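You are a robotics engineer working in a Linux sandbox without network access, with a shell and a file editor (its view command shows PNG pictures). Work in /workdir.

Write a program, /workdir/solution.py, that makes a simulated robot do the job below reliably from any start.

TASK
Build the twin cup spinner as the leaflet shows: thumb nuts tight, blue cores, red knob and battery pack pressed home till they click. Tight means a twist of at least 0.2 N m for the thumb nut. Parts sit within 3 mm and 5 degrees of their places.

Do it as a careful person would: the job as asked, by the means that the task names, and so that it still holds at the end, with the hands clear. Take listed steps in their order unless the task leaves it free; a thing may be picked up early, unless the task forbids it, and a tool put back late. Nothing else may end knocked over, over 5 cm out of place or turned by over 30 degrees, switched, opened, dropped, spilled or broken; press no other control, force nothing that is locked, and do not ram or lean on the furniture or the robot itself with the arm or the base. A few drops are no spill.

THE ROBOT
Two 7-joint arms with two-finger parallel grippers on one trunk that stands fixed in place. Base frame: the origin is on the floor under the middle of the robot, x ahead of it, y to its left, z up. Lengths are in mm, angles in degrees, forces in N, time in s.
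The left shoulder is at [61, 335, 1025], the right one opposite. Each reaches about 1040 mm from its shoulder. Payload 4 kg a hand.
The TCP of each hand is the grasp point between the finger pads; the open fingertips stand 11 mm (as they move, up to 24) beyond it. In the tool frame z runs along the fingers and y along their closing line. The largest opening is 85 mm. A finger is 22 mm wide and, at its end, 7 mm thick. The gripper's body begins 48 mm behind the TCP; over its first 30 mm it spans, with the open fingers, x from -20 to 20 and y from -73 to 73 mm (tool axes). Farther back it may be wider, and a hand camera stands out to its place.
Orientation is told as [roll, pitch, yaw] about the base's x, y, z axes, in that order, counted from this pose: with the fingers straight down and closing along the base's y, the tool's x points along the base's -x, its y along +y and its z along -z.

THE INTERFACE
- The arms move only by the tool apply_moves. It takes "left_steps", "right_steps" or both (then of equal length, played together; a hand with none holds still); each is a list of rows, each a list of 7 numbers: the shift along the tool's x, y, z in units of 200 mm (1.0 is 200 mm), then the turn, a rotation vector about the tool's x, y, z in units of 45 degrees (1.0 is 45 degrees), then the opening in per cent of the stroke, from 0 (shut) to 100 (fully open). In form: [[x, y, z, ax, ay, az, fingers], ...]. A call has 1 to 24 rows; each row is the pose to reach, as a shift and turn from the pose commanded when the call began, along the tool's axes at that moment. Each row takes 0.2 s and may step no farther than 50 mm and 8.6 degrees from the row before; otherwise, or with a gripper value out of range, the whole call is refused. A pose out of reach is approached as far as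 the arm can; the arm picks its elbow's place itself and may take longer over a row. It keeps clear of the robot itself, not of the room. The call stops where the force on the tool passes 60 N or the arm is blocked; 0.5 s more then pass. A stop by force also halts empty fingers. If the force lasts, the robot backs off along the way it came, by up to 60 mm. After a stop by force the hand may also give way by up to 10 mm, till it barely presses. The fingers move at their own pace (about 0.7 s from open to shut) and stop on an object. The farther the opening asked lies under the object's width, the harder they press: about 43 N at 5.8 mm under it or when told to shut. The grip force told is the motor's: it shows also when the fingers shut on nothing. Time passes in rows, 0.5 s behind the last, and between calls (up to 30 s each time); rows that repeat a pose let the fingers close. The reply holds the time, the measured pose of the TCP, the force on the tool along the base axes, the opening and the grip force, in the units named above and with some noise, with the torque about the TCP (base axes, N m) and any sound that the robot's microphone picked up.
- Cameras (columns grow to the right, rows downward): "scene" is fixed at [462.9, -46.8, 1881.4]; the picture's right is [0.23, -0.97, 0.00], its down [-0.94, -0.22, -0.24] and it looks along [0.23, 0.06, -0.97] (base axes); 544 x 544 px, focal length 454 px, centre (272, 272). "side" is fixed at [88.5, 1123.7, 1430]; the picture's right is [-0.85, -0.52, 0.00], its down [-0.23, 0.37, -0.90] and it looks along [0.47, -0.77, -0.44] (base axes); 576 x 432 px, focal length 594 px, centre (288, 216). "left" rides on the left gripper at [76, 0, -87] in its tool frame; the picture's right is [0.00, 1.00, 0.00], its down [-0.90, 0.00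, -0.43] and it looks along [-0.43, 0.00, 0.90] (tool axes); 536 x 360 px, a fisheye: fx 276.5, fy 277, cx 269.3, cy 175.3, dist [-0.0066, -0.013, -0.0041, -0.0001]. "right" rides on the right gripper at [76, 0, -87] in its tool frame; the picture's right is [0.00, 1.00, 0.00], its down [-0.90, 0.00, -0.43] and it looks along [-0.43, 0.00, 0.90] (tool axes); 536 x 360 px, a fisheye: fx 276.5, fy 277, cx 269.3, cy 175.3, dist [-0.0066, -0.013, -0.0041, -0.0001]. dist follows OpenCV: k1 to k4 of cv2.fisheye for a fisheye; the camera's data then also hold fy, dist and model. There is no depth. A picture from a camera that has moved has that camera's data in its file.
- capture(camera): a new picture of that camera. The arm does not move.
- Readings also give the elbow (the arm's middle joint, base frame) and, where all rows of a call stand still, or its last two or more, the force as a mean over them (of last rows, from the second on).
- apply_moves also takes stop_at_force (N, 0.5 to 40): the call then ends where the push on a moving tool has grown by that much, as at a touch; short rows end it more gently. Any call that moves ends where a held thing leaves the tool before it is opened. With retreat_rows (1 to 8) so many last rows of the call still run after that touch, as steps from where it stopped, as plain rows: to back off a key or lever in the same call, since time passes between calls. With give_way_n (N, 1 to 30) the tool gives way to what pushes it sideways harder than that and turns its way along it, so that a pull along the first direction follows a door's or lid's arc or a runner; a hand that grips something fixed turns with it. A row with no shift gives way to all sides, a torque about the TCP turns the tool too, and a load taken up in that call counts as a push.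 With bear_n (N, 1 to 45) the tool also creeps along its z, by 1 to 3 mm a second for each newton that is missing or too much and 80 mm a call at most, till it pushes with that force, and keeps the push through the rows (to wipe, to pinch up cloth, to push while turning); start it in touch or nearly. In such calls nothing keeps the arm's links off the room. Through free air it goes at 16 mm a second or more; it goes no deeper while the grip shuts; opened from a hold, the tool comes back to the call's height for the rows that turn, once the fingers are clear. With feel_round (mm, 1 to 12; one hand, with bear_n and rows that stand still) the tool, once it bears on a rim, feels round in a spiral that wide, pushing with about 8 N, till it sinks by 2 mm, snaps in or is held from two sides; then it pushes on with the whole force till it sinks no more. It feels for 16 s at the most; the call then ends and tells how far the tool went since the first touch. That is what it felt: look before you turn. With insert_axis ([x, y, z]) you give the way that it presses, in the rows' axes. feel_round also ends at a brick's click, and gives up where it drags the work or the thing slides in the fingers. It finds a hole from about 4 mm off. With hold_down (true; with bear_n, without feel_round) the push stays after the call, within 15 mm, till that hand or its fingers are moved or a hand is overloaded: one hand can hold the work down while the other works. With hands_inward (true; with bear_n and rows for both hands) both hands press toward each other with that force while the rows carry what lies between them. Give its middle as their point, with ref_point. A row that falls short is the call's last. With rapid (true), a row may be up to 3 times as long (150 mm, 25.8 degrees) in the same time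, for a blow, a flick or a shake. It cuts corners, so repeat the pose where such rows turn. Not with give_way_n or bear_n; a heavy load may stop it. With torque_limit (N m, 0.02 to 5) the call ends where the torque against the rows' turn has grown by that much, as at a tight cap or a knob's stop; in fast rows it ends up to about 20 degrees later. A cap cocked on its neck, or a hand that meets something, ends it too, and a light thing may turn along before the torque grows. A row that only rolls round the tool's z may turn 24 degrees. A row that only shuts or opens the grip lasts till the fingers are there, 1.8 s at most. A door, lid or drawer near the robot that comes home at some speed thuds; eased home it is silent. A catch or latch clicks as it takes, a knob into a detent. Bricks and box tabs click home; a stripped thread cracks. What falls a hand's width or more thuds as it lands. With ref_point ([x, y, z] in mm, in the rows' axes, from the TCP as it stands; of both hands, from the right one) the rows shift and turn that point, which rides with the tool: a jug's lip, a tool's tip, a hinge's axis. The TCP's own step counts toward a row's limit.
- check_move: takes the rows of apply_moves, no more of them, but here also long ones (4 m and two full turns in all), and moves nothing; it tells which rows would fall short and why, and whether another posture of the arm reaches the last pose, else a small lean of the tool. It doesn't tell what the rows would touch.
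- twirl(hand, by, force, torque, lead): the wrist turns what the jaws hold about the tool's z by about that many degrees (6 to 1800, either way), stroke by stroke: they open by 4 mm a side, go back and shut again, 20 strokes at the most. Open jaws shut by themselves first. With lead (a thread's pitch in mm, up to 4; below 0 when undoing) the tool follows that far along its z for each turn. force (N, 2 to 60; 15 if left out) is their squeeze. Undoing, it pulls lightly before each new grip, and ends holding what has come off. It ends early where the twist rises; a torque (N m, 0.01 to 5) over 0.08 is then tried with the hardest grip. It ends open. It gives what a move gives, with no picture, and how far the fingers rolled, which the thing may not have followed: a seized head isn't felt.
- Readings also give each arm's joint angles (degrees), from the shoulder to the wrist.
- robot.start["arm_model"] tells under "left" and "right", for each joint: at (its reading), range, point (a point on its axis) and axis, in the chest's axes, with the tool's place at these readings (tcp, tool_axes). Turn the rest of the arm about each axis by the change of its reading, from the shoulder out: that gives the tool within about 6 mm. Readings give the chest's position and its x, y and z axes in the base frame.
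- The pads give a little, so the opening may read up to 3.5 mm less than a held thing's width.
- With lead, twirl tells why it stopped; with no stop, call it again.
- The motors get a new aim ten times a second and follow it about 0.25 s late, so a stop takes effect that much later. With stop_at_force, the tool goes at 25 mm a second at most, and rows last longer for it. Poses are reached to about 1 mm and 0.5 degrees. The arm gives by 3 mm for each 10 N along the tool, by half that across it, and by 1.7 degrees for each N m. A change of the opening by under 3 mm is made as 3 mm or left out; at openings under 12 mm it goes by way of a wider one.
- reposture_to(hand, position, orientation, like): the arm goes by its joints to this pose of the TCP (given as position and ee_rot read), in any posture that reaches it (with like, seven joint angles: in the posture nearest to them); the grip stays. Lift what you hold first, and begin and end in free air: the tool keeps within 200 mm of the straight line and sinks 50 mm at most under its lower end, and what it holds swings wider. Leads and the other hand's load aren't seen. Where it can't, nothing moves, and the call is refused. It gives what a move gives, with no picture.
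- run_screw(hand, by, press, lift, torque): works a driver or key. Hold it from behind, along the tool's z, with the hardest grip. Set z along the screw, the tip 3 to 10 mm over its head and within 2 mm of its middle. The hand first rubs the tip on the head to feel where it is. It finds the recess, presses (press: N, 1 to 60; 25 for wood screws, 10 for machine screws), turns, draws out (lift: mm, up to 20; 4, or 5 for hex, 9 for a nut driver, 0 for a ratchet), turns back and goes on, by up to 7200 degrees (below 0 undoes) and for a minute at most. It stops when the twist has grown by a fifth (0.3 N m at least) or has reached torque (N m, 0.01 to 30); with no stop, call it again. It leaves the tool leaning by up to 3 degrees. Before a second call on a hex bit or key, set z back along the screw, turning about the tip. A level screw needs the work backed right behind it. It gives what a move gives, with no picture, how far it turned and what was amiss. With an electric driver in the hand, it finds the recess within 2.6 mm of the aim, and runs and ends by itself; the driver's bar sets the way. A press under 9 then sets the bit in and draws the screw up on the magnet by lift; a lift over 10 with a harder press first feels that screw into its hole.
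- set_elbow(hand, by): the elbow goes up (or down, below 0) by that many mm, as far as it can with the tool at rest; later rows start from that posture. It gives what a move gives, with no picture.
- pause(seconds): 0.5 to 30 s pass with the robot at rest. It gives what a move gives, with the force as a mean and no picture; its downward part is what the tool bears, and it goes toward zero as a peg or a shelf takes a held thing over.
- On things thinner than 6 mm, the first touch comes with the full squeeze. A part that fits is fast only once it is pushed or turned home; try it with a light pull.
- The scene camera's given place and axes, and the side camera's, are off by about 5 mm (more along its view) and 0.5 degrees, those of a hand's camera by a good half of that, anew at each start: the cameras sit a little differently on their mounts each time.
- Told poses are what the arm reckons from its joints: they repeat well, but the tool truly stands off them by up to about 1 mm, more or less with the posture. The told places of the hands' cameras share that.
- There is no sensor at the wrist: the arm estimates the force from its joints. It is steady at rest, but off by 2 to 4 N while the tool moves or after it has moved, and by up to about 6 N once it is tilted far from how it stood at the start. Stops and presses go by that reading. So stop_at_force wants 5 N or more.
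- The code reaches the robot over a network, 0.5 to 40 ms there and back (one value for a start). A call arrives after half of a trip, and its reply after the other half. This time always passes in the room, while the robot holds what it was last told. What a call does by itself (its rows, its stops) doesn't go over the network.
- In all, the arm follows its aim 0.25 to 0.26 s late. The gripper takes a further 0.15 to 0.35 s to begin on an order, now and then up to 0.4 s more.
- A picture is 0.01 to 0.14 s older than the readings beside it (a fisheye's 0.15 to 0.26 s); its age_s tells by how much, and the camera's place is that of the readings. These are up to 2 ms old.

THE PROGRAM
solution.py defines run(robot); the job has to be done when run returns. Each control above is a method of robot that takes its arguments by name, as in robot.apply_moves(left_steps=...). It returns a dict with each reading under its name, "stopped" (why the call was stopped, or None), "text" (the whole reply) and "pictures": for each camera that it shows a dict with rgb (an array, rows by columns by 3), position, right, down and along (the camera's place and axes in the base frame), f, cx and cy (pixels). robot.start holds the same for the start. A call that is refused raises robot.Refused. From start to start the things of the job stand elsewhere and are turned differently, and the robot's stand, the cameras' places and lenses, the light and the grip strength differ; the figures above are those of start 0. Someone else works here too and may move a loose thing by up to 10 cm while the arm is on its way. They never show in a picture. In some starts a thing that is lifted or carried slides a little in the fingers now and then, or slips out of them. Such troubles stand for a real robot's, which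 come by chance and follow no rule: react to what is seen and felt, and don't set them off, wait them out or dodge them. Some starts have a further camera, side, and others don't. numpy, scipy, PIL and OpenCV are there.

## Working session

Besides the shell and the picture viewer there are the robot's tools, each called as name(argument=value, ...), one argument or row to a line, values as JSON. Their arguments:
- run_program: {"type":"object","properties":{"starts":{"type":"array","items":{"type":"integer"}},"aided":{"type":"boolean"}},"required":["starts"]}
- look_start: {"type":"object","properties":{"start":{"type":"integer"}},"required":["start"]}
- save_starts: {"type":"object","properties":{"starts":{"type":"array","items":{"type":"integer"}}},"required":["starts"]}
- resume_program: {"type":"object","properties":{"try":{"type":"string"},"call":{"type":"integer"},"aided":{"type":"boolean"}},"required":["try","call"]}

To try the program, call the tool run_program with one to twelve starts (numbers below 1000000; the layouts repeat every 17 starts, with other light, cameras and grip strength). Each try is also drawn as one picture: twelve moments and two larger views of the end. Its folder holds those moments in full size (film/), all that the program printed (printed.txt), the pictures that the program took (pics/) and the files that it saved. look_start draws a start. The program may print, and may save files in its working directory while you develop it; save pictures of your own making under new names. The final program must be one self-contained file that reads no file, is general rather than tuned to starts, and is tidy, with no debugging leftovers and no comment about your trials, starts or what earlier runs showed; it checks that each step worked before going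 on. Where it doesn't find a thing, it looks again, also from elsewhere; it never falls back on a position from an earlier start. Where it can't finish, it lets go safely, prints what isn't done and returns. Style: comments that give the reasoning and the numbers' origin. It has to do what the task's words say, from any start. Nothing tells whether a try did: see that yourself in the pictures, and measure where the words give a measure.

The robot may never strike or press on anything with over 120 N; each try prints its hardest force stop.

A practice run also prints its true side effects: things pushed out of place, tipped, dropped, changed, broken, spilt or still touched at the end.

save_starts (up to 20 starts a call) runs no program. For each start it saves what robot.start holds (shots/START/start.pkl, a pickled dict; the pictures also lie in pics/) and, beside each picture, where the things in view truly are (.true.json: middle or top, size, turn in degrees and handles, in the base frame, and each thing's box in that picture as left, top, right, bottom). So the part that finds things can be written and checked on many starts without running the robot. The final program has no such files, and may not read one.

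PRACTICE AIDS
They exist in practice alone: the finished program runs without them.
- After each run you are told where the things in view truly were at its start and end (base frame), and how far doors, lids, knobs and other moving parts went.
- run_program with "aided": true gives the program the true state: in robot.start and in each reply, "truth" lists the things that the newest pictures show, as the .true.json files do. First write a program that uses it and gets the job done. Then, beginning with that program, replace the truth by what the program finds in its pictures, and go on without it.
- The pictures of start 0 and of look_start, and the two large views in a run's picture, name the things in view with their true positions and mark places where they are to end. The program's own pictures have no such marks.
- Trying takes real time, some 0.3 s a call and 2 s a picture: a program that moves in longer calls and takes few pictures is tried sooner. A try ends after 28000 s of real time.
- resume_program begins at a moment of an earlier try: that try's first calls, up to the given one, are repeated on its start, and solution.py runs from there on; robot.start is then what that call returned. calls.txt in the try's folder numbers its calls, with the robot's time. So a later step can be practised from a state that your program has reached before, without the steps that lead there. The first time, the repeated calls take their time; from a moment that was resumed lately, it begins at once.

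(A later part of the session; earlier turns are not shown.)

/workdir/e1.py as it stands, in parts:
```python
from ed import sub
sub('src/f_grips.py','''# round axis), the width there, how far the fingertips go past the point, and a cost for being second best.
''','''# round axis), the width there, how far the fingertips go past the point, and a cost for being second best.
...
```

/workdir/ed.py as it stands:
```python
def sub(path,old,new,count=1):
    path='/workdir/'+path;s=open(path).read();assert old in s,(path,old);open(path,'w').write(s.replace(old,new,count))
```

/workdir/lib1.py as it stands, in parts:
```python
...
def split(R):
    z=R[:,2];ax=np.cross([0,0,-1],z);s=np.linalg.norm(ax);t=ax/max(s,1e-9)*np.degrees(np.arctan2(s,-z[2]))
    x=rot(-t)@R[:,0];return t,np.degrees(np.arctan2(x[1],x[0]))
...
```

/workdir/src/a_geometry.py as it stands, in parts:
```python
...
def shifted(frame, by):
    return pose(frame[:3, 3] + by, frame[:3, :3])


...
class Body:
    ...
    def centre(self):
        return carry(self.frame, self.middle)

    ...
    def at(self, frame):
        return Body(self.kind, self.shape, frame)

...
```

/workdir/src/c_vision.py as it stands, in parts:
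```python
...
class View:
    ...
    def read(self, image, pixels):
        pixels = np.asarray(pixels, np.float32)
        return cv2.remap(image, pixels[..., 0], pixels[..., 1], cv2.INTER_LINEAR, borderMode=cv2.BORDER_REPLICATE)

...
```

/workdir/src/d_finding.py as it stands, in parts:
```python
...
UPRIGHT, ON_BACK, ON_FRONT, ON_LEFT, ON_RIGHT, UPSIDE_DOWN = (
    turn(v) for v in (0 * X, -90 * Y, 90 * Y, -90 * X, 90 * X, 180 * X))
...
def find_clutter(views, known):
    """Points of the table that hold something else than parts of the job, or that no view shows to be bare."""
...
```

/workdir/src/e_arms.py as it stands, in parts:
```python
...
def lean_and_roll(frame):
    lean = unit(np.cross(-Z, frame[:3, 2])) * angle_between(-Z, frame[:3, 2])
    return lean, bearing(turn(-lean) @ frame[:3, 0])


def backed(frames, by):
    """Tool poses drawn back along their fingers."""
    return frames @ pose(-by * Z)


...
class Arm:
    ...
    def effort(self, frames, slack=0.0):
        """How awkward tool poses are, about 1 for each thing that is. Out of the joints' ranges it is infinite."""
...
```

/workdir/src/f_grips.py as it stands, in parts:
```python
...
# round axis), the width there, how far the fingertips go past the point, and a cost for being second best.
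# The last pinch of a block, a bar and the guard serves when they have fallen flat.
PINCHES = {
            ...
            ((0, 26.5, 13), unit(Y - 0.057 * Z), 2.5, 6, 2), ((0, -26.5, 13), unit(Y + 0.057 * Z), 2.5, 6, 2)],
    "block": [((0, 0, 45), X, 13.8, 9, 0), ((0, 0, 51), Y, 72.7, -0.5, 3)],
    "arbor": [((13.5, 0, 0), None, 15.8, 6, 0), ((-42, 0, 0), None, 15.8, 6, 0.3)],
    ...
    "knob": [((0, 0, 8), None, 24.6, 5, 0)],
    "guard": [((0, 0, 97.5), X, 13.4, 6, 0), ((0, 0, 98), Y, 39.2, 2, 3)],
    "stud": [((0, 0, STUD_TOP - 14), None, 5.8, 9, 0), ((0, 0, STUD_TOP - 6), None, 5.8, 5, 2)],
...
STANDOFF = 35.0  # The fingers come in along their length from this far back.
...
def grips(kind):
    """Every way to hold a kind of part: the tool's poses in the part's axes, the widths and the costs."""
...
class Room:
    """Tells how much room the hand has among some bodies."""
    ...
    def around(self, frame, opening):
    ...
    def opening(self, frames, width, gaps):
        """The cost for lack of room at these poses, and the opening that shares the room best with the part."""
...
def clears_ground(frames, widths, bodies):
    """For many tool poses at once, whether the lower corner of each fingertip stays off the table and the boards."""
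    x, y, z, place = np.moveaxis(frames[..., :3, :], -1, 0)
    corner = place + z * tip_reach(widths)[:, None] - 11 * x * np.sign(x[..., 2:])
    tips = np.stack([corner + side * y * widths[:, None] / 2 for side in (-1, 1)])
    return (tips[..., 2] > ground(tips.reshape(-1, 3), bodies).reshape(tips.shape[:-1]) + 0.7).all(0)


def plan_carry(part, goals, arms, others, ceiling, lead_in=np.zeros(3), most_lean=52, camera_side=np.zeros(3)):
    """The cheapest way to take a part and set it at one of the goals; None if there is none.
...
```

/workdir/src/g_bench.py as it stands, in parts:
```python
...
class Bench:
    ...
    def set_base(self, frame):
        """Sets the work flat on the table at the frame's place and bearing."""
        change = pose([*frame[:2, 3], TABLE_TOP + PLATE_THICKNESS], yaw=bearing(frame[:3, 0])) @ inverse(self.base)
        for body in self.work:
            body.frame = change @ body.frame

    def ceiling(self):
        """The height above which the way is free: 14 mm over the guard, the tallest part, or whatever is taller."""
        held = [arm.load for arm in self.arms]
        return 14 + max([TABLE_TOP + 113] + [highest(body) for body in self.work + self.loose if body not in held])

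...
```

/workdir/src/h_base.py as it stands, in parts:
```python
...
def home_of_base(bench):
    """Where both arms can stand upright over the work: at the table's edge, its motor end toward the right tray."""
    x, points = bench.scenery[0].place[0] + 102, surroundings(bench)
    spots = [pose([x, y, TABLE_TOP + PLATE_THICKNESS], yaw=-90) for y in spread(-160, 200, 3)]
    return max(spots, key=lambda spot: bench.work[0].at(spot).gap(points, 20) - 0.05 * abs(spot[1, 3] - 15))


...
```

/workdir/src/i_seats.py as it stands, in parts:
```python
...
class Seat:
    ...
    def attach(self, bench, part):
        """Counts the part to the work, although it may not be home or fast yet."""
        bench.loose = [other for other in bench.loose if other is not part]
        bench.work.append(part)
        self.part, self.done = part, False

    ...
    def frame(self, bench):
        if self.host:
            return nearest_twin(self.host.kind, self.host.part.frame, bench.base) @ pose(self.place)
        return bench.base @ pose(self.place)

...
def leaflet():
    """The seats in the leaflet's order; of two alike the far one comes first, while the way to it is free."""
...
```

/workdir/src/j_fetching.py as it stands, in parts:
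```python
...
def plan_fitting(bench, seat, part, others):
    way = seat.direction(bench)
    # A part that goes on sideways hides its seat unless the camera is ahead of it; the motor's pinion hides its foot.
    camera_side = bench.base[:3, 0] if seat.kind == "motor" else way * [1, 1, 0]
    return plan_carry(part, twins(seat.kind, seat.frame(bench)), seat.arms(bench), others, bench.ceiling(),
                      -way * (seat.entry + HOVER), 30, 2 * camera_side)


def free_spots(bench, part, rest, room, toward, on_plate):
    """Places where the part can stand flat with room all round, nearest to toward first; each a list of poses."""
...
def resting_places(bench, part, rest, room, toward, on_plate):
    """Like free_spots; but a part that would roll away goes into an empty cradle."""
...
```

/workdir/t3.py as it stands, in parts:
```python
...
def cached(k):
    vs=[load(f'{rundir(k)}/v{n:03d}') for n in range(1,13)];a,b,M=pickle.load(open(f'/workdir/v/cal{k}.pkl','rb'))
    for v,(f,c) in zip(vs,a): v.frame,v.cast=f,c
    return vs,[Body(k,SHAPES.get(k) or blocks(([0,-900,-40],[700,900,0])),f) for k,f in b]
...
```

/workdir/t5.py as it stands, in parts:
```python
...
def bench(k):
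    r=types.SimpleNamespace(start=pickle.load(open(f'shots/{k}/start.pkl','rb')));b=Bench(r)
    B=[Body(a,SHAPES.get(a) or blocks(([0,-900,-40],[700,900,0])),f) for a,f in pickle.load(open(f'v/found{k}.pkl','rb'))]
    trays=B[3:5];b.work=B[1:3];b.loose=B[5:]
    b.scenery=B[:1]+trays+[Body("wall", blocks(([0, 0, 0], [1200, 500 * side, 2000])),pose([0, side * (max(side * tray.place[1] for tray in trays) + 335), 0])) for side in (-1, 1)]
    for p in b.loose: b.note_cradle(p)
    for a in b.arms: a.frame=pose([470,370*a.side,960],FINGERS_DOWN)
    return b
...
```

```bash
cd /workdir && cat t5.py && cat > t15.py <<'E'
# why can't a toppled part be lifted / stood up: t15.py layout seed idx rest
from t5 import *
import t5
t5.log=lambda *a:None
k,seed,idx=map(int,sys.argv[1:4]);rest=eval(sys.argv[4]);rng=np.random.default_rng(seed)
vs,_=cached(k)
b=bench(k);b.clutter=find_clutter(vs,b.known);b.set_base(home_of_base(b));seats=leaflet();s=seats[idx]
for q in seats[:idx]:
    p=next(p for p in b.loose if p.kind==q.kind);p.frame=q.frame(b);q.attach(b,p)
same=[p for p in b.loose if p.kind==s.kind];part=same[0]
for p in same[1:]: b.loose.remove(p)
spots=list(itertools.islice(free_spots(b,part,rest,4,part.centre+rng.normal(size=3)*25,False),1))[0]
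part.frame=spots[rng.integers(len(spots))]
print(part.centre.round(),part.frame[:3,:3].round(2))
others=b.others(part)
frames,widths,costs=grips(part.kind)
takes=part.frame@frames
k1=takes[:,2,2]<-0.6;k2=clears_ground(takes,widths,others)
print(len(frames),k1.sum(),(k1&k2).sum(),[(np.isfinite(a.effort(takes))&k1&k2).sum() for a in b.arms])
room,itself=Room(others),Room([part])
ns=np.nonzero(k1&k2)[0]
for n in ns[::max(1,len(ns)//40)]:
    c,o=room.opening([takes[n],backed(takes[n],STANDOFF)],widths[n],(7,5,3.5,2.5))
    l,r=lean_and_roll(takes[n])
    print(n,'w',widths[n],'lean',l.round(),'roll %.0f'%r,'c %.1f'%c,'open %.0f'%o,'self %.1f'%itself.around(takes[n],o),'room %.1f'%room.around(takes[n],widths[n]),[round(float(a.effort(takes[n])),1) for a in b.arms], 'along',frames[n][:3,2].round(2))
E
export OMP_NUM_THREADS=1; timeout 250 python3 t15.py 10 1 2 ON_BACK;  timeout 250 python3 t15.py 10 1 19 ON_BACK
```

```text
# offline planning on the surveyed layouts
from t3 import *
import types
exec(open('dev/harness.py').read())
def log(*a): print(*a,flush=True)
def bench(k):
    r=types.SimpleNamespace(start=pickle.load(open(f'shots/{k}/start.pkl','rb')));b=Bench(r)
    B=[Body(a,SHAPES.get(a) or blocks(([0,-900,-40],[700,900,0])),f) for a,f in pickle.load(open(f'v/found{k}.pkl','rb'))]
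    trays=B[3:5];b.work=B[1:3];b.loose=B[5:]
    b.scenery=B[:1]+trays+[Body("wall", blocks(([0, 0, 0], [1200, 500 * side, 2000])),pose([0, side * (max(side * tray.place[1] for tray in trays) + 335), 0])) for side in (-1, 1)]
    for p in b.loose: b.note_cradle(p)
    for a in b.arms: a.frame=pose([470,370*a.side,960],FINGERS_DOWN)
    return b
if __name__=='__main__':
  for k in map(int,sys.argv[1:]):
    b=bench(k);h=home_of_base(b);print(k,pf(b.base),'gap %.0f'%b.work[0].at(h).gap(surroundings(b)),end=' ');plan_base_grips(b,base_path(b,h))
[ 768. -108.  755.] [[-0.  1.  0.]
 [-0. -0.  1.]
 [ 1.  0.  0.]]
864 126 110 [np.int64(0), np.int64(28)]
512 w 72.7 lean [-50.   0.   0.] roll 90 c inf open 85 self 4.2 room -0.1 [inf, inf] along [-0.64  0.   -0.77]
515 w 72.7 lean [-45.   0.   0.] roll 90 c 1.8 open 85 self 4.2 room 2.4 [inf, inf] along [-0.71  0.   -0.71]
518 w 72.7 lean [-40.   0.   0.] roll 90 c 1.1 open 85 self 4.2 room 3.3 [inf, inf] along [-0.77  0.   -0.64]
520 w 72.7 lean [-35.   0.   0.] roll 90 c 1.5 open 85 self 4.2 room 2.7 [inf, inf] along [-0.82  0.   -0.57]
522 w 72.7 lean [-30.   0.   0.] roll 90 c 2.1 open 85 self 2.6 room 1.9 [inf, inf] along [-0.87  0.   -0.5 ]
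524 w 72.7 lean [-30.   0.   0.] roll 90 c 0.4 open 85 self 4.2 room 5.4 [inf, inf] along [-0.87  0.   -0.5 ]
526 w 72.7 lean [-25.   0.   0.] roll 90 c 0.6 open 85 self 3.8 room 4.6 [inf, inf] along [-0.91  0.   -0.42]
528 w 72.7 lean [-20.   0.   0.] roll 90 c 1.0 open 85 self 0.9 room 3.7 [inf, inf] along [-0.94  0.   -0.34]
530 w 72.7 lean [-20.   0.   0.] roll 90 c 0.1 open 85 self 4.2 room 7.0 [inf, inf] along [-0.94  0.   -0.34]
532 w 72.7 lean [-15.   0.   0.] roll 90 c 0.2 open 85 self 2.2 room 6.6 [inf, inf] along [-0.97  0.   -0.26]
534 w 72.7 lean [-10.   0.   0.] roll 90 c 0.3 open 85 self -0.6 room 5.6 [inf, inf] along [-0.98  0.   -0.17]
536 w 72.7 lean [-10.   0.   0.] roll 90 c 0.1 open 85 self 3.4 room 7.0 [inf, inf] along [-0.98  0.   -0.17]
538 w 72.7 lean [-5.  0.  0.] roll 90 c 0.1 open 85 self 0.7 room 7.0 [inf, inf] along [-1.    0.   -0.09]
540 w 72.7 lean [ 0. -0.  0.] roll 90 c 0.1 open 85 self -1.9 room 7.0 [inf, inf] along [-1.  0. -0.]
542 w 72.7 lean [ 0. -0.  0.] roll 90 c 0.1 open 85 self 2.1 room 7.0 [inf, inf] along [-1.  0. -0.]
544 w 72.7 lean [ 5. -0.  0.] roll 90 c 0.1 open 85 self -0.9 room 7.0 [inf, inf] along [-1.    0.    0.09]
546 w 72.7 lean [10. -0.  0.] roll 90 c 0.3 open 85 self -3.9 room 5.6 [inf, inf] along [-0.98  0.    0.17]
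548 w 72.7 lean [10. -0.  0.] roll 90 c 0.1 open 85 self 0.0 room 7.0 [inf, inf] along [-0.98  0.    0.17]
550 w 72.7 lean [15. -0.  0.] roll 90 c 0.2 open 85 self -3.0 room 6.6 [inf, inf] along [-0.97  0.    0.26]
552 w 72.7 lean [20. -0.  0.] roll 90 c 1.0 open 85 self -4.8 room 3.7 [inf, inf] along [-0.94  0.    0.34]
554 w 72.7 lean [20. -0.  0.] roll 90 c 0.1 open 85 self -2.2 room 7.0 [inf, inf] along [-0.94  0.    0.34]
556 w 72.7 lean [25. -0.  0.] roll 90 c 0.6 open 85 self -5.2 room 4.6 [inf, 1.6] along [-0.91  0.    0.42]
558 w 72.7 lean [30. -0.  0.] roll 90 c 2.1 open 85 self -4.8 room 1.9 [inf, 1.7] along [-0.87  0.    0.5 ]
560 w 72.7 lean [30. -0.  0.] roll 90 c 0.4 open 85 self -4.6 room 5.4 [inf, 1.7] along [-0.87  0.    0.5 ]
562 w 72.7 lean [35. -0.  0.] roll 90 c 1.5 open 85 self -5.8 room 2.7 [inf, 1.9] along [-0.82  0.    0.57]
565 w 72.7 lean [40. -0.  0.] roll 90 c 2.2 open 85 self -5.2 room 1.8 [inf, 2.3] along [-0.77  0.    0.64]
568 w 72.7 lean [45. -0.  0.] roll 90 c 3.3 open 85 self -4.0 room 1.0 [inf, 2.8] along [-0.71  0.    0.71]
572 w 72.7 lean [50. -0.  0.] roll 90 c 3.5 open 85 self -4.2 room 0.9 [inf, 3.5] along [-0.64  0.    0.77]
730 w 72.7 lean [45. -0.  0.] roll -90 c inf open 85 self -4.0 room -10.1 [inf, 2.6] along [-0.71  0.    0.71]
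733 w 72.7 lean [40. -0.  0.] roll -90 c inf open 85 self -5.2 room -2.4 [inf, 2.2] along [-0.77  0.    0.64]
735 w 72.7 lean [35. -0.  0.] roll -90 c 3.1 open 85 self -4.7 room 1.1 [inf, 1.8] along [-0.82  0.    0.57]
737 w 72.7 lean [35. -0.  0.] roll -90 c 1.9 open 85 self -5.9 room 4.4 [inf, 1.8] along [-0.82  0.    0.57]
739 w 72.7 lean [30. -0.  0.] roll -90 c 1.0 open 85 self -5.8 room 3.6 [inf, 1.6] along [-0.87  0.    0.5 ]
741 w 72.7 lean [25. -0.  0.] roll -90 c 1.5 open 85 self -4.9 room 2.8 [inf, 1.6] along [-0.91  0.    0.42]
743 w 72.7 lean [25. -0.  0.] roll -90 c 0.2 open 85 self -3.4 room 6.4 [inf, 1.6] along [-0.91  0.    0.42]
745 w 72.7 lean [20. -0.  0.] roll -90 c 0.3 open 85 self -4.1 room 5.6 [inf, inf] along [-0.94  0.    0.34]
747 w 72.7 lean [15. -0.  0.] roll -90 c 0.6 open 85 self -4.7 room 4.6 [inf, inf] along [-0.97  0.    0.26]
749 w 72.7 lean [15. -0.  0.] roll -90 c 0.1 open 85 self -1.1 room 7.0 [inf, inf] along [-0.97  0.    0.26]
751 w 72.7 lean [10. -0.  0.] roll -90 c 0.1 open 85 self -1.9 room 7.0 [inf, inf] along [-0.98  0.    0.17]
753 w 72.7 lean [ 5. -0.  0.] roll -90 c 0.2 open 85 self -2.9 room 6.5 [inf, inf] along [-1.    0.    0.09]
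755 w 72.7 lean [ 5. -0.  0.] roll -90 c 0.1 open 85 self 1.1 room 7.0 [inf, inf] along [-1.    0.    0.09]
757 w 72.7 lean [ 0. -0.  0.] roll -90 c 0.1 open 85 self 0.1 room 7.0 [inf, inf] along [-1.  0.  0.]
759 w 72.7 lean [-5.  0.  0.] roll -90 c 0.2 open 85 self -1.3 room 6.5 [inf, inf] along [-1.    0.   -0.09]
761 w 72.7 lean [-5.  0.  0.] roll -90 c 0.1 open 85 self 2.7 room 7.0 [inf, inf] along [-1.    0.   -0.09]
763 w 72.7 lean [-10.   0.   0.] roll -90 c 0.1 open 85 self 1.4 room 7.0 [inf, inf] along [-0.98  0.   -0.17]
765 w 72.7 lean [-15.   0.   0.] roll -90 c 0.6 open 85 self 0.2 room 4.6 [inf, inf] along [-0.97  0.   -0.26]
767 w 72.7 lean [-15.   0.   0.] roll -90 c 0.1 open 85 self 4.2 room 7.0 [inf, inf] along [-0.97  0.   -0.26]
769 w 72.7 lean [-20.   0.   0.] roll -90 c 0.3 open 85 self 2.9 room 5.6 [inf, inf] along [-0.94  0.   -0.34]
771 w 72.7 lean [-25.   0.   0.] roll -90 c 1.5 open 85 self 1.8 room 2.8 [inf, inf] along [-0.91  0.   -0.42]
773 w 72.7 lean [-25.   0.   0.] roll -90 c 0.2 open 85 self 4.2 room 6.4 [inf, inf] along [-0.91  0.   -0.42]
775 w 72.7 lean [-30.   0.   0.] roll -90 c 1.0 open 85 self 4.2 room 3.6 [inf, inf] along [-0.87  0.   -0.5 ]
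777 w 72.7 lean [-35.   0.   0.] roll -90 c 3.1 open 85 self 3.4 room 1.1 [inf, inf] along [-0.82  0.   -0.57]
779 w 72.7 lean [-35.   0.   0.] roll -90 c 0.7 open 85 self 4.2 room 4.4 [inf, inf] along [-0.82  0.   -0.57]
782 w 72.7 lean [-40.   0.   0.] roll -90 c 1.1 open 85 self 4.2 room 3.3 [inf, inf] along [-0.77  0.   -0.64]
785 w 72.7 lean [-45.   0.   0.] roll -90 c 1.8 open 85 self 4.2 room 2.4 [inf, inf] along [-0.71  0.   -0.71]
[ 756. -252.  761.] [[ 0. -1. -0.]
 [ 0.  0. -1.]
 [ 1.  0.  0.]]
864 126 126 [np.int64(0), np.int64(78)]
510 w 39.2 lean [50. -0.  0.] roll -90 c inf open 53 self 1.7 room -96.4 [inf, inf] along [-0.64  0.   -0.77]
513 w 39.2 lean [45. -0.  0.] roll -90 c inf open 53 self 1.0 room -77.3 [inf, inf] along [-0.71  0.   -0.71]
516 w 39.2 lean [40. -0.  0.] roll -90 c inf open 53 self 0.3 room -55.9 [inf, 2.6] along [-0.77  0.   -0.64]
519 w 39.2 lean [35. -0.  0.] roll -90 c inf open 53 self -0.3 room -32.4 [inf, 1.9] along [-0.82  0.   -0.57]
522 w 39.2 lean [30. -0.  0.] roll -90 c inf open 53 self -0.8 room -6.9 [inf, 1.3] along [-0.87  0.   -0.5 ]
525 w 39.2 lean [25. -0.  0.] roll -90 c 0.3 open 53 self -1.3 room 6.4 [inf, 0.9] along [-0.91  0.   -0.42]
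528 w 39.2 lean [20. -0.  0.] roll -90 c 0.1 open 53 self -1.5 room 7.0 [inf, 0.6] along [-0.94  0.   -0.34]
531 w 39.2 lean [15. -0.  0.] roll -90 c 0.1 open 53 self -1.2 room 7.0 [inf, 0.4] along [-0.97  0.   -0.26]
534 w 39.2 lean [10. -0.  0.] roll -90 c 0.1 open 53 self -1.4 room 7.0 [inf, 0.3] along [-0.98  0.   -0.17]
537 w 39.2 lean [ 5. -0.  0.] roll -90 c 0.1 open 53 self -1.5 room 7.0 [inf, 0.2] along [-1.    0.   -0.09]
540 w 39.2 lean [-0.  0.  0.] roll -90 c 0.1 open 53 self -1.5 room 7.0 [inf, 0.2] along [-1.  0. -0.]
543 w 39.2 lean [-5.  0.  0.] roll -90 c 0.1 open 53 self -1.5 room 7.0 [inf, 0.3] along [-1.    0.    0.09]
546 w 39.2 lean [-10.   0.   0.] roll -90 c 0.1 open 53 self -1.8 room 7.0 [inf, 0.5] along [-0.98  0.    0.17]
549 w 39.2 lean [-15.   0.   0.] roll -90 c 0.1 open 53 self -2.3 room 7.0 [inf, 0.8] along [-0.97  0.    0.26]
552 w 39.2 lean [-20.   0.   0.] roll -90 c 0.1 open 53 self -2.3 room 7.0 [inf, 1.3] along [-0.94  0.    0.34]
555 w 39.2 lean [-25.   0.   0.] roll -90 c 0.2 open 53 self -2.3 room 6.4 [inf, inf] along [-0.91  0.    0.42]
558 w 39.2 lean [-30.   0.   0.] roll -90 c 0.3 open 53 self -2.3 room 5.6 [inf, inf] along [-0.87  0.    0.5 ]
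561 w 39.2 lean [-35.   0.   0.] roll -90 c 0.5 open 53 self -2.3 room 4.9 [inf, inf] along [-0.82  0.    0.57]
564 w 39.2 lean [-40.   0.   0.] roll -90 c 0.7 open 53 self -2.3 room 4.3 [inf, inf] along [-0.77  0.    0.64]
567 w 39.2 lean [-45.   0.   0.] roll -90 c 1.0 open 53 self -2.3 room 3.7 [inf, inf] along [-0.71  0.    0.71]
570 w 39.2 lean [-50.   0.   0.] roll -90 c 1.2 open 53 self -2.3 room 3.2 [inf, inf] along [-0.64  0.    0.77]
726 w 39.2 lean [-50.   0.   0.] roll 90 c inf open 53 self -2.3 room -1.7 [inf, inf] along [-0.64  0.    0.77]
729 w 39.2 lean [-45.   0.   0.] roll 90 c 1.0 open 53 self -2.3 room 3.7 [inf, inf] along [-0.71  0.    0.71]
732 w 39.2 lean [-40.   0.   0.] roll 90 c 0.7 open 53 self -2.3 room 4.3 [inf, inf] along [-0.77  0.    0.64]
735 w 39.2 lean [-35.   0.   0.] roll 90 c 0.5 open 53 self -2.3 room 4.9 [inf, inf] along [-0.82  0.    0.57]
738 w 39.2 lean [-30.   0.   0.] roll 90 c 0.3 open 53 self -2.3 room 5.6 [inf, inf] along [-0.87  0.    0.5 ]
741 w 39.2 lean [-25.   0.   0.] roll 90 c 0.2 open 53 self -2.3 room 6.4 [inf, inf] along [-0.91  0.    0.42]
744 w 39.2 lean [-20.   0.   0.] roll 90 c 0.1 open 53 self -2.3 room 7.0 [inf, 1.0] along [-0.94  0.    0.34]
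747 w 39.2 lean [-15.   0.   0.] roll 90 c 0.1 open 53 self -2.3 room 7.0 [inf, 0.6] along [-0.97  0.    0.26]
750 w 39.2 lean [-10.   0.   0.] roll 90 c 0.1 open 53 self -1.8 room 7.0 [inf, 0.4] along [-0.98  0.    0.17]
753 w 39.2 lean [-5.  0.  0.] roll 90 c 0.1 open 53 self -1.5 room 7.0 [inf, 0.2] along [-1.    0.    0.09]
756 w 39.2 lean [-0.  0.  0.] roll 90 c 0.1 open 53 self -1.5 room 7.0 [inf, 0.2] along [-1.  0.  0.]
759 w 39.2 lean [ 5. -0.  0.] roll 90 c 0.1 open 53 self -1.5 room 7.0 [inf, 0.2] along [-1.    0.   -0.09]
762 w 39.2 lean [10. -0.  0.] roll 90 c 0.1 open 53 self -1.4 room 7.0 [inf, 0.3] along [-0.98  0.   -0.17]
765 w 39.2 lean [15. -0.  0.] roll 90 c 0.1 open 53 self -1.2 room 7.0 [inf, 0.5] along [-0.97  0.   -0.26]
768 w 39.2 lean [20. -0.  0.] roll 90 c 0.1 open 53 self -1.5 room 7.0 [inf, 0.8] along [-0.94  0.   -0.34]
771 w 39.2 lean [25. -0.  0.] roll 90 c 0.3 open 53 self -1.3 room 6.4 [inf, 1.1] along [-0.91  0.   -0.42]
774 w 39.2 lean [30. -0.  0.] roll 90 c inf open 53 self -0.8 room -6.9 [inf, 1.6] along [-0.87  0.   -0.5 ]
777 w 39.2 lean [35. -0.  0.] roll 90 c inf open 53 self -0.3 room -32.4 [inf, 2.2] along [-0.82  0.   -0.57]
780 w 39.2 lean [40. -0.  0.] roll 90 c inf open 53 self 0.3 room -55.9 [inf, 2.9] along [-0.77  0.   -0.64]
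783 w 39.2 lean [45. -0.  0.] roll 90 c inf open 53 self 1.0 room -77.3 [inf, inf] along [-0.71  0.   -0.71]
786 w 39.2 lean [50. -0.  0.] roll 90 c inf open 53 self 1.7 room -96.4 [inf, inf] along [-0.64  0.   -0.77]
```

```bash
cd /workdir && cat > e7.py <<'E'
from ed import sub
sub('src/f_grips.py','''    "block": [((0, 0, 45), X, 13.8, 9, 0), ((0, 0, 51), Y, 72.7, -0.5, 3)],''','''    "block": [((0, 0, 45), X, 13.8, 9, 0), ((0, 0, 51), Y, 72.7, -0.5, 3), ((0, 0, 30.15), Z, 60.3, 5, 3)],''')
sub('src/f_grips.py','''((0, 0, 98), Y, 39.2, 2, 3)],''','''((0, 87.9, 35), Y, 15.8, 5, 3), ((0, -87.9, 35), Y, 15.8, 5, 3)],''')
sub('src/f_grips.py','''# The last pinch of a block, a bar and the guard serves when they have fallen flat.''','''# The pinches that cost 3 serve for parts that have fallen flat.''')
E
PYTHONPATH=. python3 e7.py; export OMP_NUM_THREADS=1; (timeout 280 python3 t14.py 10 1 block guard &  timeout 280 python3 t14.py 3 2 block guard; wait)
```

```text
3 block up=[1. 0. 0.] at [ 782. -168.  755.] yaw 180 [bar->[ 770. -444.  740.] r c3 0/-4 0/-0] TROUBLE no grip on the block serves 12s
10 block up=[1. 0. 0.] at [ 768. -108.  755.] yaw -0 [bar->[ 768. -384.  740.] r c3 0/0 0/-0] TROUBLE no grip on the block serves 16s
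10 guard up=[1. 0. 0.] at [ 756. -252.  761.] yaw 180 TROUBLE no grip on the guard serves 15s
3 guard up=[1. 0. 0.] at [ 805. -264.  761.] yaw 90 [guard->[869.   0. 753.] r c5 20/0 20/0] [guard->[793. -36. 740.] l c12 40/0 50/120] [ r c2 20/30 20/0] 24s
```

```bash
cd /workdir && cat > t16.py <<'E'
# why can't a toppled part be stood up: t16.py layout seed idx rest
exec(open('t15.py').read().split("frames,widths,costs=grips")[0])
import time
t=time.process_time()
p=plan_carry(part,[shifted(part.frame,5*Z)],b.arms,others,b.ceiling());print('lift',p and p.cost,time.process_time()-t)
for goals in itertools.islice(resting_places(b,part,UPRIGHT,22,s.frame(b)[:3,3],True),8):
    t=time.process_time()
    first=plan_carry(part,goals,b.arms,others,b.ceiling(),20*Z)
    second=first and plan_fitting(b,s,part.at(first.goal),others)
    print(goals[0][:3,3].round(),len(goals),first and first.cost,second and second.cost,'%.1f'%(time.process_time()-t))
frames,widths,costs=grips(part.kind)
takes=part.frame@frames;sets=goals[0]@frames
k1=takes[:,2,2]<-0.6;k2=clears_ground(takes,widths,others);k3=sets[:,2,2]<-0.6;k4=clears_ground(sets,widths,others)
print(len(frames),k1.sum(),(k1&k2).sum(),(k1&k3).sum(),(k1&k2&k3).sum(),(k1&k2&k3&k4).sum(),[(np.isfinite(a.effort(takes))&k1&k2&k3&k4).sum() for a in b.arms])
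room,itself=Room(others),Room([part])
ns=np.nonzero(k1&k2&k3&k4)[0]
for n in ns[::max(1,len(ns)//20)]:
    c,o=room.opening([takes[n],backed(takes[n],STANDOFF)],widths[n],(7,5,3.5,2.5))
    l,r=lean_and_roll(takes[n])
    print(n,'w',widths[n],'lean',l.round(),'roll %.0f'%r,'c %.1f'%c,'open %.0f'%o,'self %.1f'%itself.around(takes[n],o),'room %.1f %.1f'%(room.around(takes[n],widths[n]),room.around(sets[n],widths[n])),[round(float(a.effort(takes[n])),1) for a in b.arms], 'along',frames[n][:3,2].round(2),frames[n][:3,3].round())
E
export OMP_NUM_THREADS=1; timeout 250 python3 t16.py 10 1 8 ON_BACK
```

```text
[780. 372. 761.] [[ 0.    0.5  -0.87]
 [-0.    0.87  0.5 ]
 [ 1.    0.    0.  ]]
lift None 2.042402126
[732. 156. 740.] 12 None None 0.1
[720. 204. 740.] 12 None None 0.1
[732. 120. 740.] 12 None None 0.1
[756. 192. 740.] 12 None None 0.1
[768. 156. 740.] 12 None None 0.1
[720. 240. 740.] 12 None None 0.1
[732.  84. 740.] 12 None None 0.1
[768. 120. 740.] 12 None None 0.1
6150 1020 517 216 98 8 [np.int64(7), np.int64(0)]
1470 w 25.3 lean [-19. -47.   0.] roll 145 c inf open 39 self 6.9 room -22.9 0.8 [2.9, inf] along [-0.63  0.11 -0.77] [14. -3. 26.]
1644 w 25.3 lean [-25. -43.   0.] roll 150 c inf open 39 self 6.9 room -18.7 0.8 [2.8, inf] along [-0.64  0.   -0.77] [15. -0. 26.]
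1654 w 25.3 lean [-20. -35.   0.] roll 150 c inf open 39 self 6.9 room -21.7 4.2 [2.1, inf] along [-0.77  0.   -0.64] [13. -0. 28.]
1818 w 25.3 lean [-31. -40.   0.] roll 155 c inf open 39 self 6.9 room -16.2 0.8 [2.9, inf] along [-0.63 -0.11 -0.77] [14.  3. 26.]
4512 w 25.3 lean [-19. -47.   0.] roll -35 c inf open 39 self 6.9 room -22.9 0.8 [inf, inf] along [-0.63  0.11 -0.77] [14. -3. 26.]
4673 w 25.3 lean [-20. -35.   0.] roll -30 c inf open 39 self 6.9 room -21.7 0.1 [2.5, inf] along [-0.77  0.   -0.64] [13. -0. 28.]
4680 w 25.3 lean [-25. -43.   0.] roll -30 c inf open 39 self 6.9 room -18.7 0.8 [3.7, inf] along [-0.64  0.   -0.77] [15. -0. 26.]
4854 w 25.3 lean [-31. -40.   0.] roll -25 c inf open 39 self 6.9 room -16.2 0.8 [3.4, inf] along [-0.63 -0.11 -0.77] [14.  3. 26.]
```

```bash
cd /workdir && grep -il "slip\|left the" runs/*/printed.txt runs/*/log.txt 2>/dev/null | head -40; grep -h -i "setback\|slip" runs/0[23]*/printed.txt | sort | uniq -c | sort -rn | head -30
```

```text
runs/030_start0/printed.txt
runs/032_start18/printed.txt
runs/032_start20/printed.txt
runs/033_start21/printed.txt
runs/030_start0/log.txt
runs/032_start18/log.txt
runs/032_start20/log.txt
runs/033_start21/log.txt
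      6 Setback: the fingers can't get at the pan
      6 Setback: the fingers can't get at the bar
      3 Setback: the nut is not where it was seen
      3 Setback: the bar does not sit in its place
      2 Setback: the fingers closed on 0 mm, which is not the bar
      1 Setback: the right arm fell short of a pose
      1 Setback: the motor is not seen in the hand
      1 Setback: the guard is not where it was seen
      1 Setback: the gear does not sit in its place
      1 Setback: the fingers met something on their way in
      1 Setback: the core does not sit in its place
      1 Setback: row 1 steps farther than a row can; nothing moved
      1 Setback: a nut won't come tight
      1 Setback: a move was stopped: stopped in row 5 (right hand): the held thing left the tool; the commanded pose is now the measured one
      1 Setback: a move was stopped: stopped in row 4 (right hand): the held thing left the tool; the commanded pose is now the measured one
      1 Setback: a move was stopped: stopped in row 3 (right hand): the held thing left the tool; the commanded pose is now the measured one
      1 Setback: a move was stopped: stopped in row 19 (right hand): the held thing left the tool; the commanded pose is now the measured one
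```

```bash
cd /workdir && cat dev/harness.py dev/job.py lg.sh; ls dev runs | tr '\n' ' '
```

```text
import pickle,time,os,traceback,sys
np.set_printoptions(precision=2,suppress=True,linewidth=220)
LOG=[None]
def log(*a):
    if LOG[0] is None: LOG[0]=open('log.txt','w')
    print(*a,file=LOG[0],flush=True)
class Spy:
    def __init__(s,r): s.r=r;s.start=r.start;s.Refused=r.Refused;s.n=0;s.t=0;s.t0=time.time()
    def __getattr__(s,name):
        def call(**k):
            try: o=getattr(s.r,name)(**k)
            except s.Refused as e: log('REFUSED',name,e);raise
            s.n+=1;s.t=o.get('time',s.t)
            if name=='capture': return o
            hs=[h for h in ('left','right') if h+'_steps' in k or k.get('hand')==h]
            opt=' '.join(f'{a}={b}' for a,b in k.items() if not a.endswith('_steps') and not isinstance(b,list) and a!='hand').replace('stop_at_force','stop')
            for h in hs:
                if h+'_position' in o: log(f'  #{s.n} t{s.t:.0f} {name if name!="apply_moves" else len(k[h+"_steps"])} {h[0]}',opt or '',*o[h+'_position'],'|',*o[h+'_ee_rot'],'F',*o[h+'_wrist_force'],'w',o[h+'_gripper_width'],*(['J',*o[h+'_joint angles']] if name=='twirl' or 'hand out of' in o['text'] else []),(o['stopped'] or '').replace("the commanded pose now lies on the row's line, as far along as the tool got",'').replace('the force on the tool changed by as much as was asked','FORCE'))
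            extra=[l for l in o['text'].split('\n') if l and l.split(':')[0] not in o or l.startswith('sound')]
            extra+=[f'{a}: {b}' for a,b in o.items() if a not in s.start and a not in ('pictures',)]
            extra=[e for e in extra if 'joints allow' not in e and 'mean force' not in e and e!=o.get('stopped')]
            if extra: log('     >>',extra)
            return o
        return call
NV=[0]
_look=Arm.look
def look(s):
    pic=s.robot.capture(camera=s.name)['pictures'][s.name];NV[0]+=1
    v=View(pic,s.mount,s.hand(),s.cast);v.n=NV[0]
    J=globals().get('JOB')
    pickle.dump((pic,s.frame[:3,3],s.frame[:3,:3],s.width,dict(arm=s.name,mount=s.mount,cast=s.cast,known=[(b.kind,b.frame) for b in J.known] if J else [])),open('v%03d.pkl'%NV[0],'wb'))
    log('  view',NV[0],s.name)
    return v
Arm.look=look
_look2=Arm.look
def look2(s):
    v=_look2(s);v.path=os.path.abspath('v%03d.pkl'%NV[0]);return v
Arm.look=look2
def pf(f): return '%s y%.1f t%.1f'%(f[:3,3],bearing(f[:3,0]),angle_between(f[:3,2],Z))
def save_state(b,tag):
    def body(x): return (x.kind,x.frame,[k for k,c in CRADLES.items() if c is x.shape] or (x.low,x.high),[(v.path,v.frame,v.cast) for v in x.views])
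    st=dict(n=b.robot.n,clutter=b.clutter,seats=[b.work.index(s.part) if s.part in b.work else None for s in globals().get('SEATS',[])],scenery=[body(x) for x in b.scenery],work=[body(x) for x in b.work],loose=[body(x) for x in b.loose],arms=[(a.mount,a.cast,a.opening) for a in b.arms])
    pickle.dump(st,open(f'state_{tag}.pkl','wb'));log(f'=== STATE {tag} call {b.robot.n} t {b.robot.t:.0f} real {time.time()-b.robot.t0:.0f}')
def load_state(b,path):
    st=pickle.load(open(path,'rb'));cache={}
    def view(p,f,c):
        if p not in cache:
            pic,pp,R,w,_=pickle.load(open(p,'rb'));v=View(pic,np.eye(4),Body('hand',hand_shape(round(w)),pose(pp,R)),c);v.frame=f;v.path=p;cache[p]=v
        return cache[p]
    def body(k,f,sh,vs):
        x=Body(k,SHAPES[k] if k in SHAPES else CRADLES[sh[0]] if k=='cradle' else blocks(sh),f);x.views=[view(*v) for v in vs];return x
    b.scenery,b.work,b.loose=([body(*x) for x in st[k]] for k in ('scenery','work','loose'));b.calibrated=True
    for a,(m,c,o) in zip(b.arms,st['arms']): a.mount,a.cast,a.opening=m,c,o
    b.robot.n=st['n'];b.clutter=st.get('clutter',b.clutter)
    for s,i in zip(globals().get('SEATS',[]),st.get('seats',[])): s.part=None if i is None else b.work[i];s.done=i is not None
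def wrap(cls,name,before=None,after=None):
    f=getattr(cls,name) if cls else globals()[name]
    def g(*a,**k):
        pre=before(*a,**k) if before else None;t=time.process_time()
        try: r=f(*a,**k)
        except Trouble as e: log('TROUBLE in',name,e);raise
        if after: after(pre,r,time.process_time()-t,*a,**k)
        return r
    if cls: setattr(cls,name,g)
    else: globals()[name]=g
def dif(a,b): d=inverse(a)@b;return '%s %s'%(d[:3,3],turn_vector(d))
def sup(bs,v,b):
    h=np.concatenate([edge_hits(x,[v],b.known) for x in bs]);return '%.2f/%d'%(h.sum()/(len(h)+8),len(h))
wrap(Bench,'review',lambda b,p,v:p.frame,lambda pre,r,t,b,p,v:log('review',p.kind,pf(p.frame),'moved',dif(pre,p.frame),sup([p],v[-1],b),'%.1fs'%t))
wrap(Bench,'sight_work',lambda b,v,*a:b.base,lambda pre,r,t,b,v,*a:log('work',pf(b.base),'moved',dif(pre,b.base),sup(b.work,v,b),'%.1fs'%t))
wrap(Bench,'sight_load',lambda b,a,v:a.load_pose,lambda pre,r,t,b,a,v:log('load',a.load.kind,'moved (tool axes)',a.load_pose[:3,3]-pre[:3,3],turn_vector(a.load_pose@inverse(pre)),sup([a.load],v,b),'%.1fs'%t))
wrap(Bench,'find_loose',None,lambda pre,r,t,b,*a,**k:log('survey %.0fs base'%t,pf(b.base),*['\n   %s %s'%(p.kind,pf(p.frame)) for p in b.loose]))
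def show_plan(pre,p,t,part,*a,**k):
    if p is None: log('plan',part.kind,'NONE %.1fs'%t);return
    f=lambda g:'lean %.0f roll %.0f far %.0f'%(length(lean_and_roll(g)[0]),lean_and_roll(g)[1],p.arm.posture(g)[0])
    log('plan',part.kind,p.arm.name,'cost %.1f w %.1f open %.0f/%.0f'%(p.cost,p.width,p.take_opening,p.release_opening),'at',carry(p.grip,Z*tip_reach(p.width)),'|',f(part.frame@p.grip),'|',f(p.goal@p.grip),'%.1fs'%t)
wrap(None,'plan_carry',None,show_plan)
wrap(None,'base_path',None,lambda pre,r,t,b,g:log('base path',len(r),'lift',max(f[2,3] for f in r)-756.3,'to',pf(r[-1]),'%.1fs'%t))
wrap(None,'plan_base_grips',None,lambda pre,r,t,b,path:log('base grips',r and [(a.name,g[:3,3],[(round(length(lean_and_roll(e@g)[0])),round(lean_and_roll(e@g)[1]),round(float(a.posture(e@g)[0]))) for e in (path[0],path[-1])]) for a,(g,w) in r.items()],'%.1fs'%t))
ALL=[k for k,l in LOOKS.items() for _ in range(l.count)]

wrap(None,'measure',None,lambda pre,r,t,b,s,p,v:log('measure',s.kind,'left %.2f'%r,dif(s.in_line(b,p,r),p.frame),sup([p],v[-1],b)))
wrap(None,'sight',None,lambda pre,r,t,b,a,s:log('sight',s.kind,'left %.2f'%r,dif(s.in_line(b,a.load,r),a.load.frame),*(['host',dif(s.host.in_line(b,s.host.part),s.host.part.frame)] if s.host else [])))

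def _harder(pre,r,t,b,s,hands,**how):
    if 'harder' in ARGS:
        play({h:[h.frame]*8 for h in hands},bear_n=42,**how);play({h:[h.frame]*8 for h in hands},bear_n=3,**how)
wrap(None,'press_home',None,_harder)
# args: state path or -, then options
_run,_Bench,_leaflet=run,Bench,leaflet
def run(robot):
    global JOB,SEATS,Bench,leaflet
    spy=Spy(robot);b=JOB=_Bench(spy);SEATS=_leaflet();Bench=lambda r:b;leaflet=lambda:SEATS
    def done(pre,r,t,b,s):
        if s.done: save_state(b,str(SEATS.index(s)))
    for f in ('fit_part','tighten'): wrap(None,f,lambda b,s:log('--- seat',SEATS.index(s),s.kind),done)
    wrap(None,'bring_base',None,lambda *a:save_state(b,'base'))
    wrap(None,'take_stock',lambda *a:log('--- stock'),lambda *a:save_state(b,'stock%d'%spy.n))
    wrap(None,'free_hands',lambda *a:log('--- SETBACK',sys.exc_info()[1],'@',' '.join(f.name for f in traceback.extract_tb(sys.exc_info()[2]) if f.name not in ('g','run'))))
    try:
        if ARGS[0]!='-':
            load_state(b,'/workdir/runs/'+ARGS[0])
            if 'stock' not in ARGS:
                b.take_posture=lambda:b.__dict__.pop('take_posture');ts=take_stock
                globals()['take_stock']=lambda *a:globals().update(take_stock=ts)
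        _run(spy)
    except Exception: log(traceback.format_exc());print(traceback.format_exc())
# compact log: lg.sh run_dir_prefix [from-pattern] [to-pattern] [width]
f=$(ls -d /workdir/runs/$1*|head -1)/log.txt
grep -v -E '^  view|^review|^work|^load|^plan|reposture' $f | grep -v -E '^  #[0-9]+ t[0-9]+ [0-9]+ [lr]  .* w [0-9.]+ $' | awk '/^--- stock/{s=1} /^--- (seat|SETB)/{s=0} !(s&&/^(measure|TROUBLE in measure|   [a-z])/)' | sed -n "/${2:-.}/,/${3:-XXXX}/p" | sed 's/stopped in row/row/; s/ (right hand)//; s/ (left hand)//; s/; the commanded pose is now the measured one//; s/  */ /g' | cut -c1-${4:-200}
dev: base.py harness.py job.py nut.py nut2.py survey.py tr.py  runs: 002_start2 003_start0 004_start0 005_start0 006_start0 007_start0 007_start1 007_start2 007_start3 007_start4 007_start5 007_start6 007_start7 007_start8 008_start0 009_start1 009_start10 009_start11 009_start12 009_start2 009_start3 009_start4 009_start5 009_start6 009_start7 009_start8 009_start9 010_start13 010_start14 010_start15 010_start16 011_start0 012_start0 013_start0 014_start0 015_start0 016_start0 017_start0 018_start0 019_start0 020_start0 021_start0 022_start0 023_start0 024_start0 025_start0 026_start0 027_start0 028_start0 029_start0 030_start0 031_start0 032_start18 032_start20 032_start22 033_start19 033_start21 033_start23 
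```

```bash
cd /workdir && for r in 030_start0 032_start18 032_start20 033_start21; do echo == $r; grep -n -B12 -A0 "SETBACK.*left the tool" runs/$r/log.txt | grep -v "view\|^[0-9]*-work" | cut -c1-190 | tail -8; grep -n "^--- seat" runs/$r/log.txt | awk -F: -v n=$(grep -n "SETBACK.*left the tool" runs/$r/log.txt | head -1 | cut -d: -f1) '$1<n{l=$0} END{print l}'; done
```

```text
== 030_start0

== 032_start18
1324-plan guard right cost 1.1 w 13.4 open 27/21 at [ 0.    1.04 91.59] | lean 10 roll 0 far 672 | lean 10 roll 0 far 554 0.0s
1325-  #733 t1659 9 r  755.6 -440.2 899.9 | -0.2 10.4 -179.7 F 0.4 1.0 2.3 w 85.3 
1328-  #735 t1661 2 r  756.0 -441.3 897.7 | 0.2 9.9 -179.7 F -0.1 0.7 2.4 w 27.3 
1331-  #737 t1663 6 r stop=10 762.9 -441.3 863.3 | -0.1 9.9 -179.3 F -0.6 1.0 2.0 w 27.3 
1332-  #738 t1664 1 r  763.0 -440.9 864.6 | -0.1 9.9 -179.3 F -0.7 1.3 1.7 w 14.0 
1333-  #739 t1666 4 r  763.2 -441.3 879.6 | -0.1 9.9 -179.3 F -3.1 1.9 1.1 w 0.0 stopped in row 4 (right hand): the held thing left the tool; the commanded pose is now the measured one
1334-TROUBLE in fit_part a move was stopped: stopped in row 4 (right hand): the held thing left the tool; the commanded pose is now the measured one
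1335:--- SETBACK a move was stopped: stopped in row 4 (right hand): the held thing left the tool; the commanded pose is now the measured one @ build fit_part fetch lift move drive
1323:--- seat 19 guard
== 032_start20
64-  #35 t82 1 r  736.6 -39.5 876.7 | 0.1 9.8 -143.0 F -2.0 0.0 1.2 w 25.8 
65-  #36 t84 6 r stop=10 741.6 -36.1 842.0 | 0.1 9.8 -142.9 F -0.6 0.5 2.2 w 25.8 
66-  #37 t85 1 l  644.2 105.8 842.4 | -0.1 10.2 -163.4 F 3.3 -0.4 -0.7 w 5.4 
67-  #37 t85 1 r  741.5 -36.1 841.9 | 0.1 9.8 -143.5 F -1.6 1.5 1.8 w 5.4 
68-  #38 t90 24 l  661.1 163.0 839.8 | 0.8 9.5 147.3 F 0.8 -0.9 0.9 w 5.4 stopped in row 19 (right hand): the held thing left the tool; the commanded pose is now the measured one
69-  #38 t90 24 r  623.6 0.4 842.0 | -0.1 9.9 167.3 F -0.4 0.9 0.9 w 0.0 stopped in row 19 (right hand): the held thing left the tool; the commanded pose is now the measured one
70-TROUBLE in bring_base a move was stopped: stopped in row 19 (right hand): the held thing left the tool; the commanded pose is now the measured one
71:--- SETBACK a move was stopped: stopped in row 19 (right hand): the held thing left the tool; the commanded pose is now the measured one @ build bring_base drive

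== 033_start21
162-  #89 t155 12 r  758.6 -229.6 878.3 | 0.2 4.8 -179.9 F -0.2 0.2 0.3 w 85.3 
165-  #91 t158 4 r  758.8 -229.6 844.5 | -0.2 5.2 -180.0 F -0.7 1.0 -0.6 w 28.1 
168-  #93 t160 6 r stop=10 762.0 -229.6 807.9 | 0.1 4.8 179.6 F 0.4 0.8 -0.4 w 28.1 
169-  #94 t161 1 r  762.0 -229.6 808.2 | 0.1 4.8 179.6 F 0.3 0.8 -0.5 w 14.0 
170-  #95 t162 4 r  762.2 -229.2 823.1 | 0.1 4.8 179.6 F 0.3 0.5 -2.6 w 14.0 
171-  #96 t163 5 r  761.5 -229.3 907.4 | 0.1 4.8 179.6 F 1.2 1.1 0.0 w 0.0 stopped in row 5 (right hand): the held thing left the tool; the commanded pose is now the measured one
172-TROUBLE in fit_part a move was stopped: stopped in row 5 (right hand): the held thing left the tool; the commanded pose is now the measured one
173:--- SETBACK a move was stopped: stopped in row 5 (right hand): the held thing left the tool; the commanded pose is now the measured one @ build fit_part travel rise move drive
158:--- seat 2 block
```

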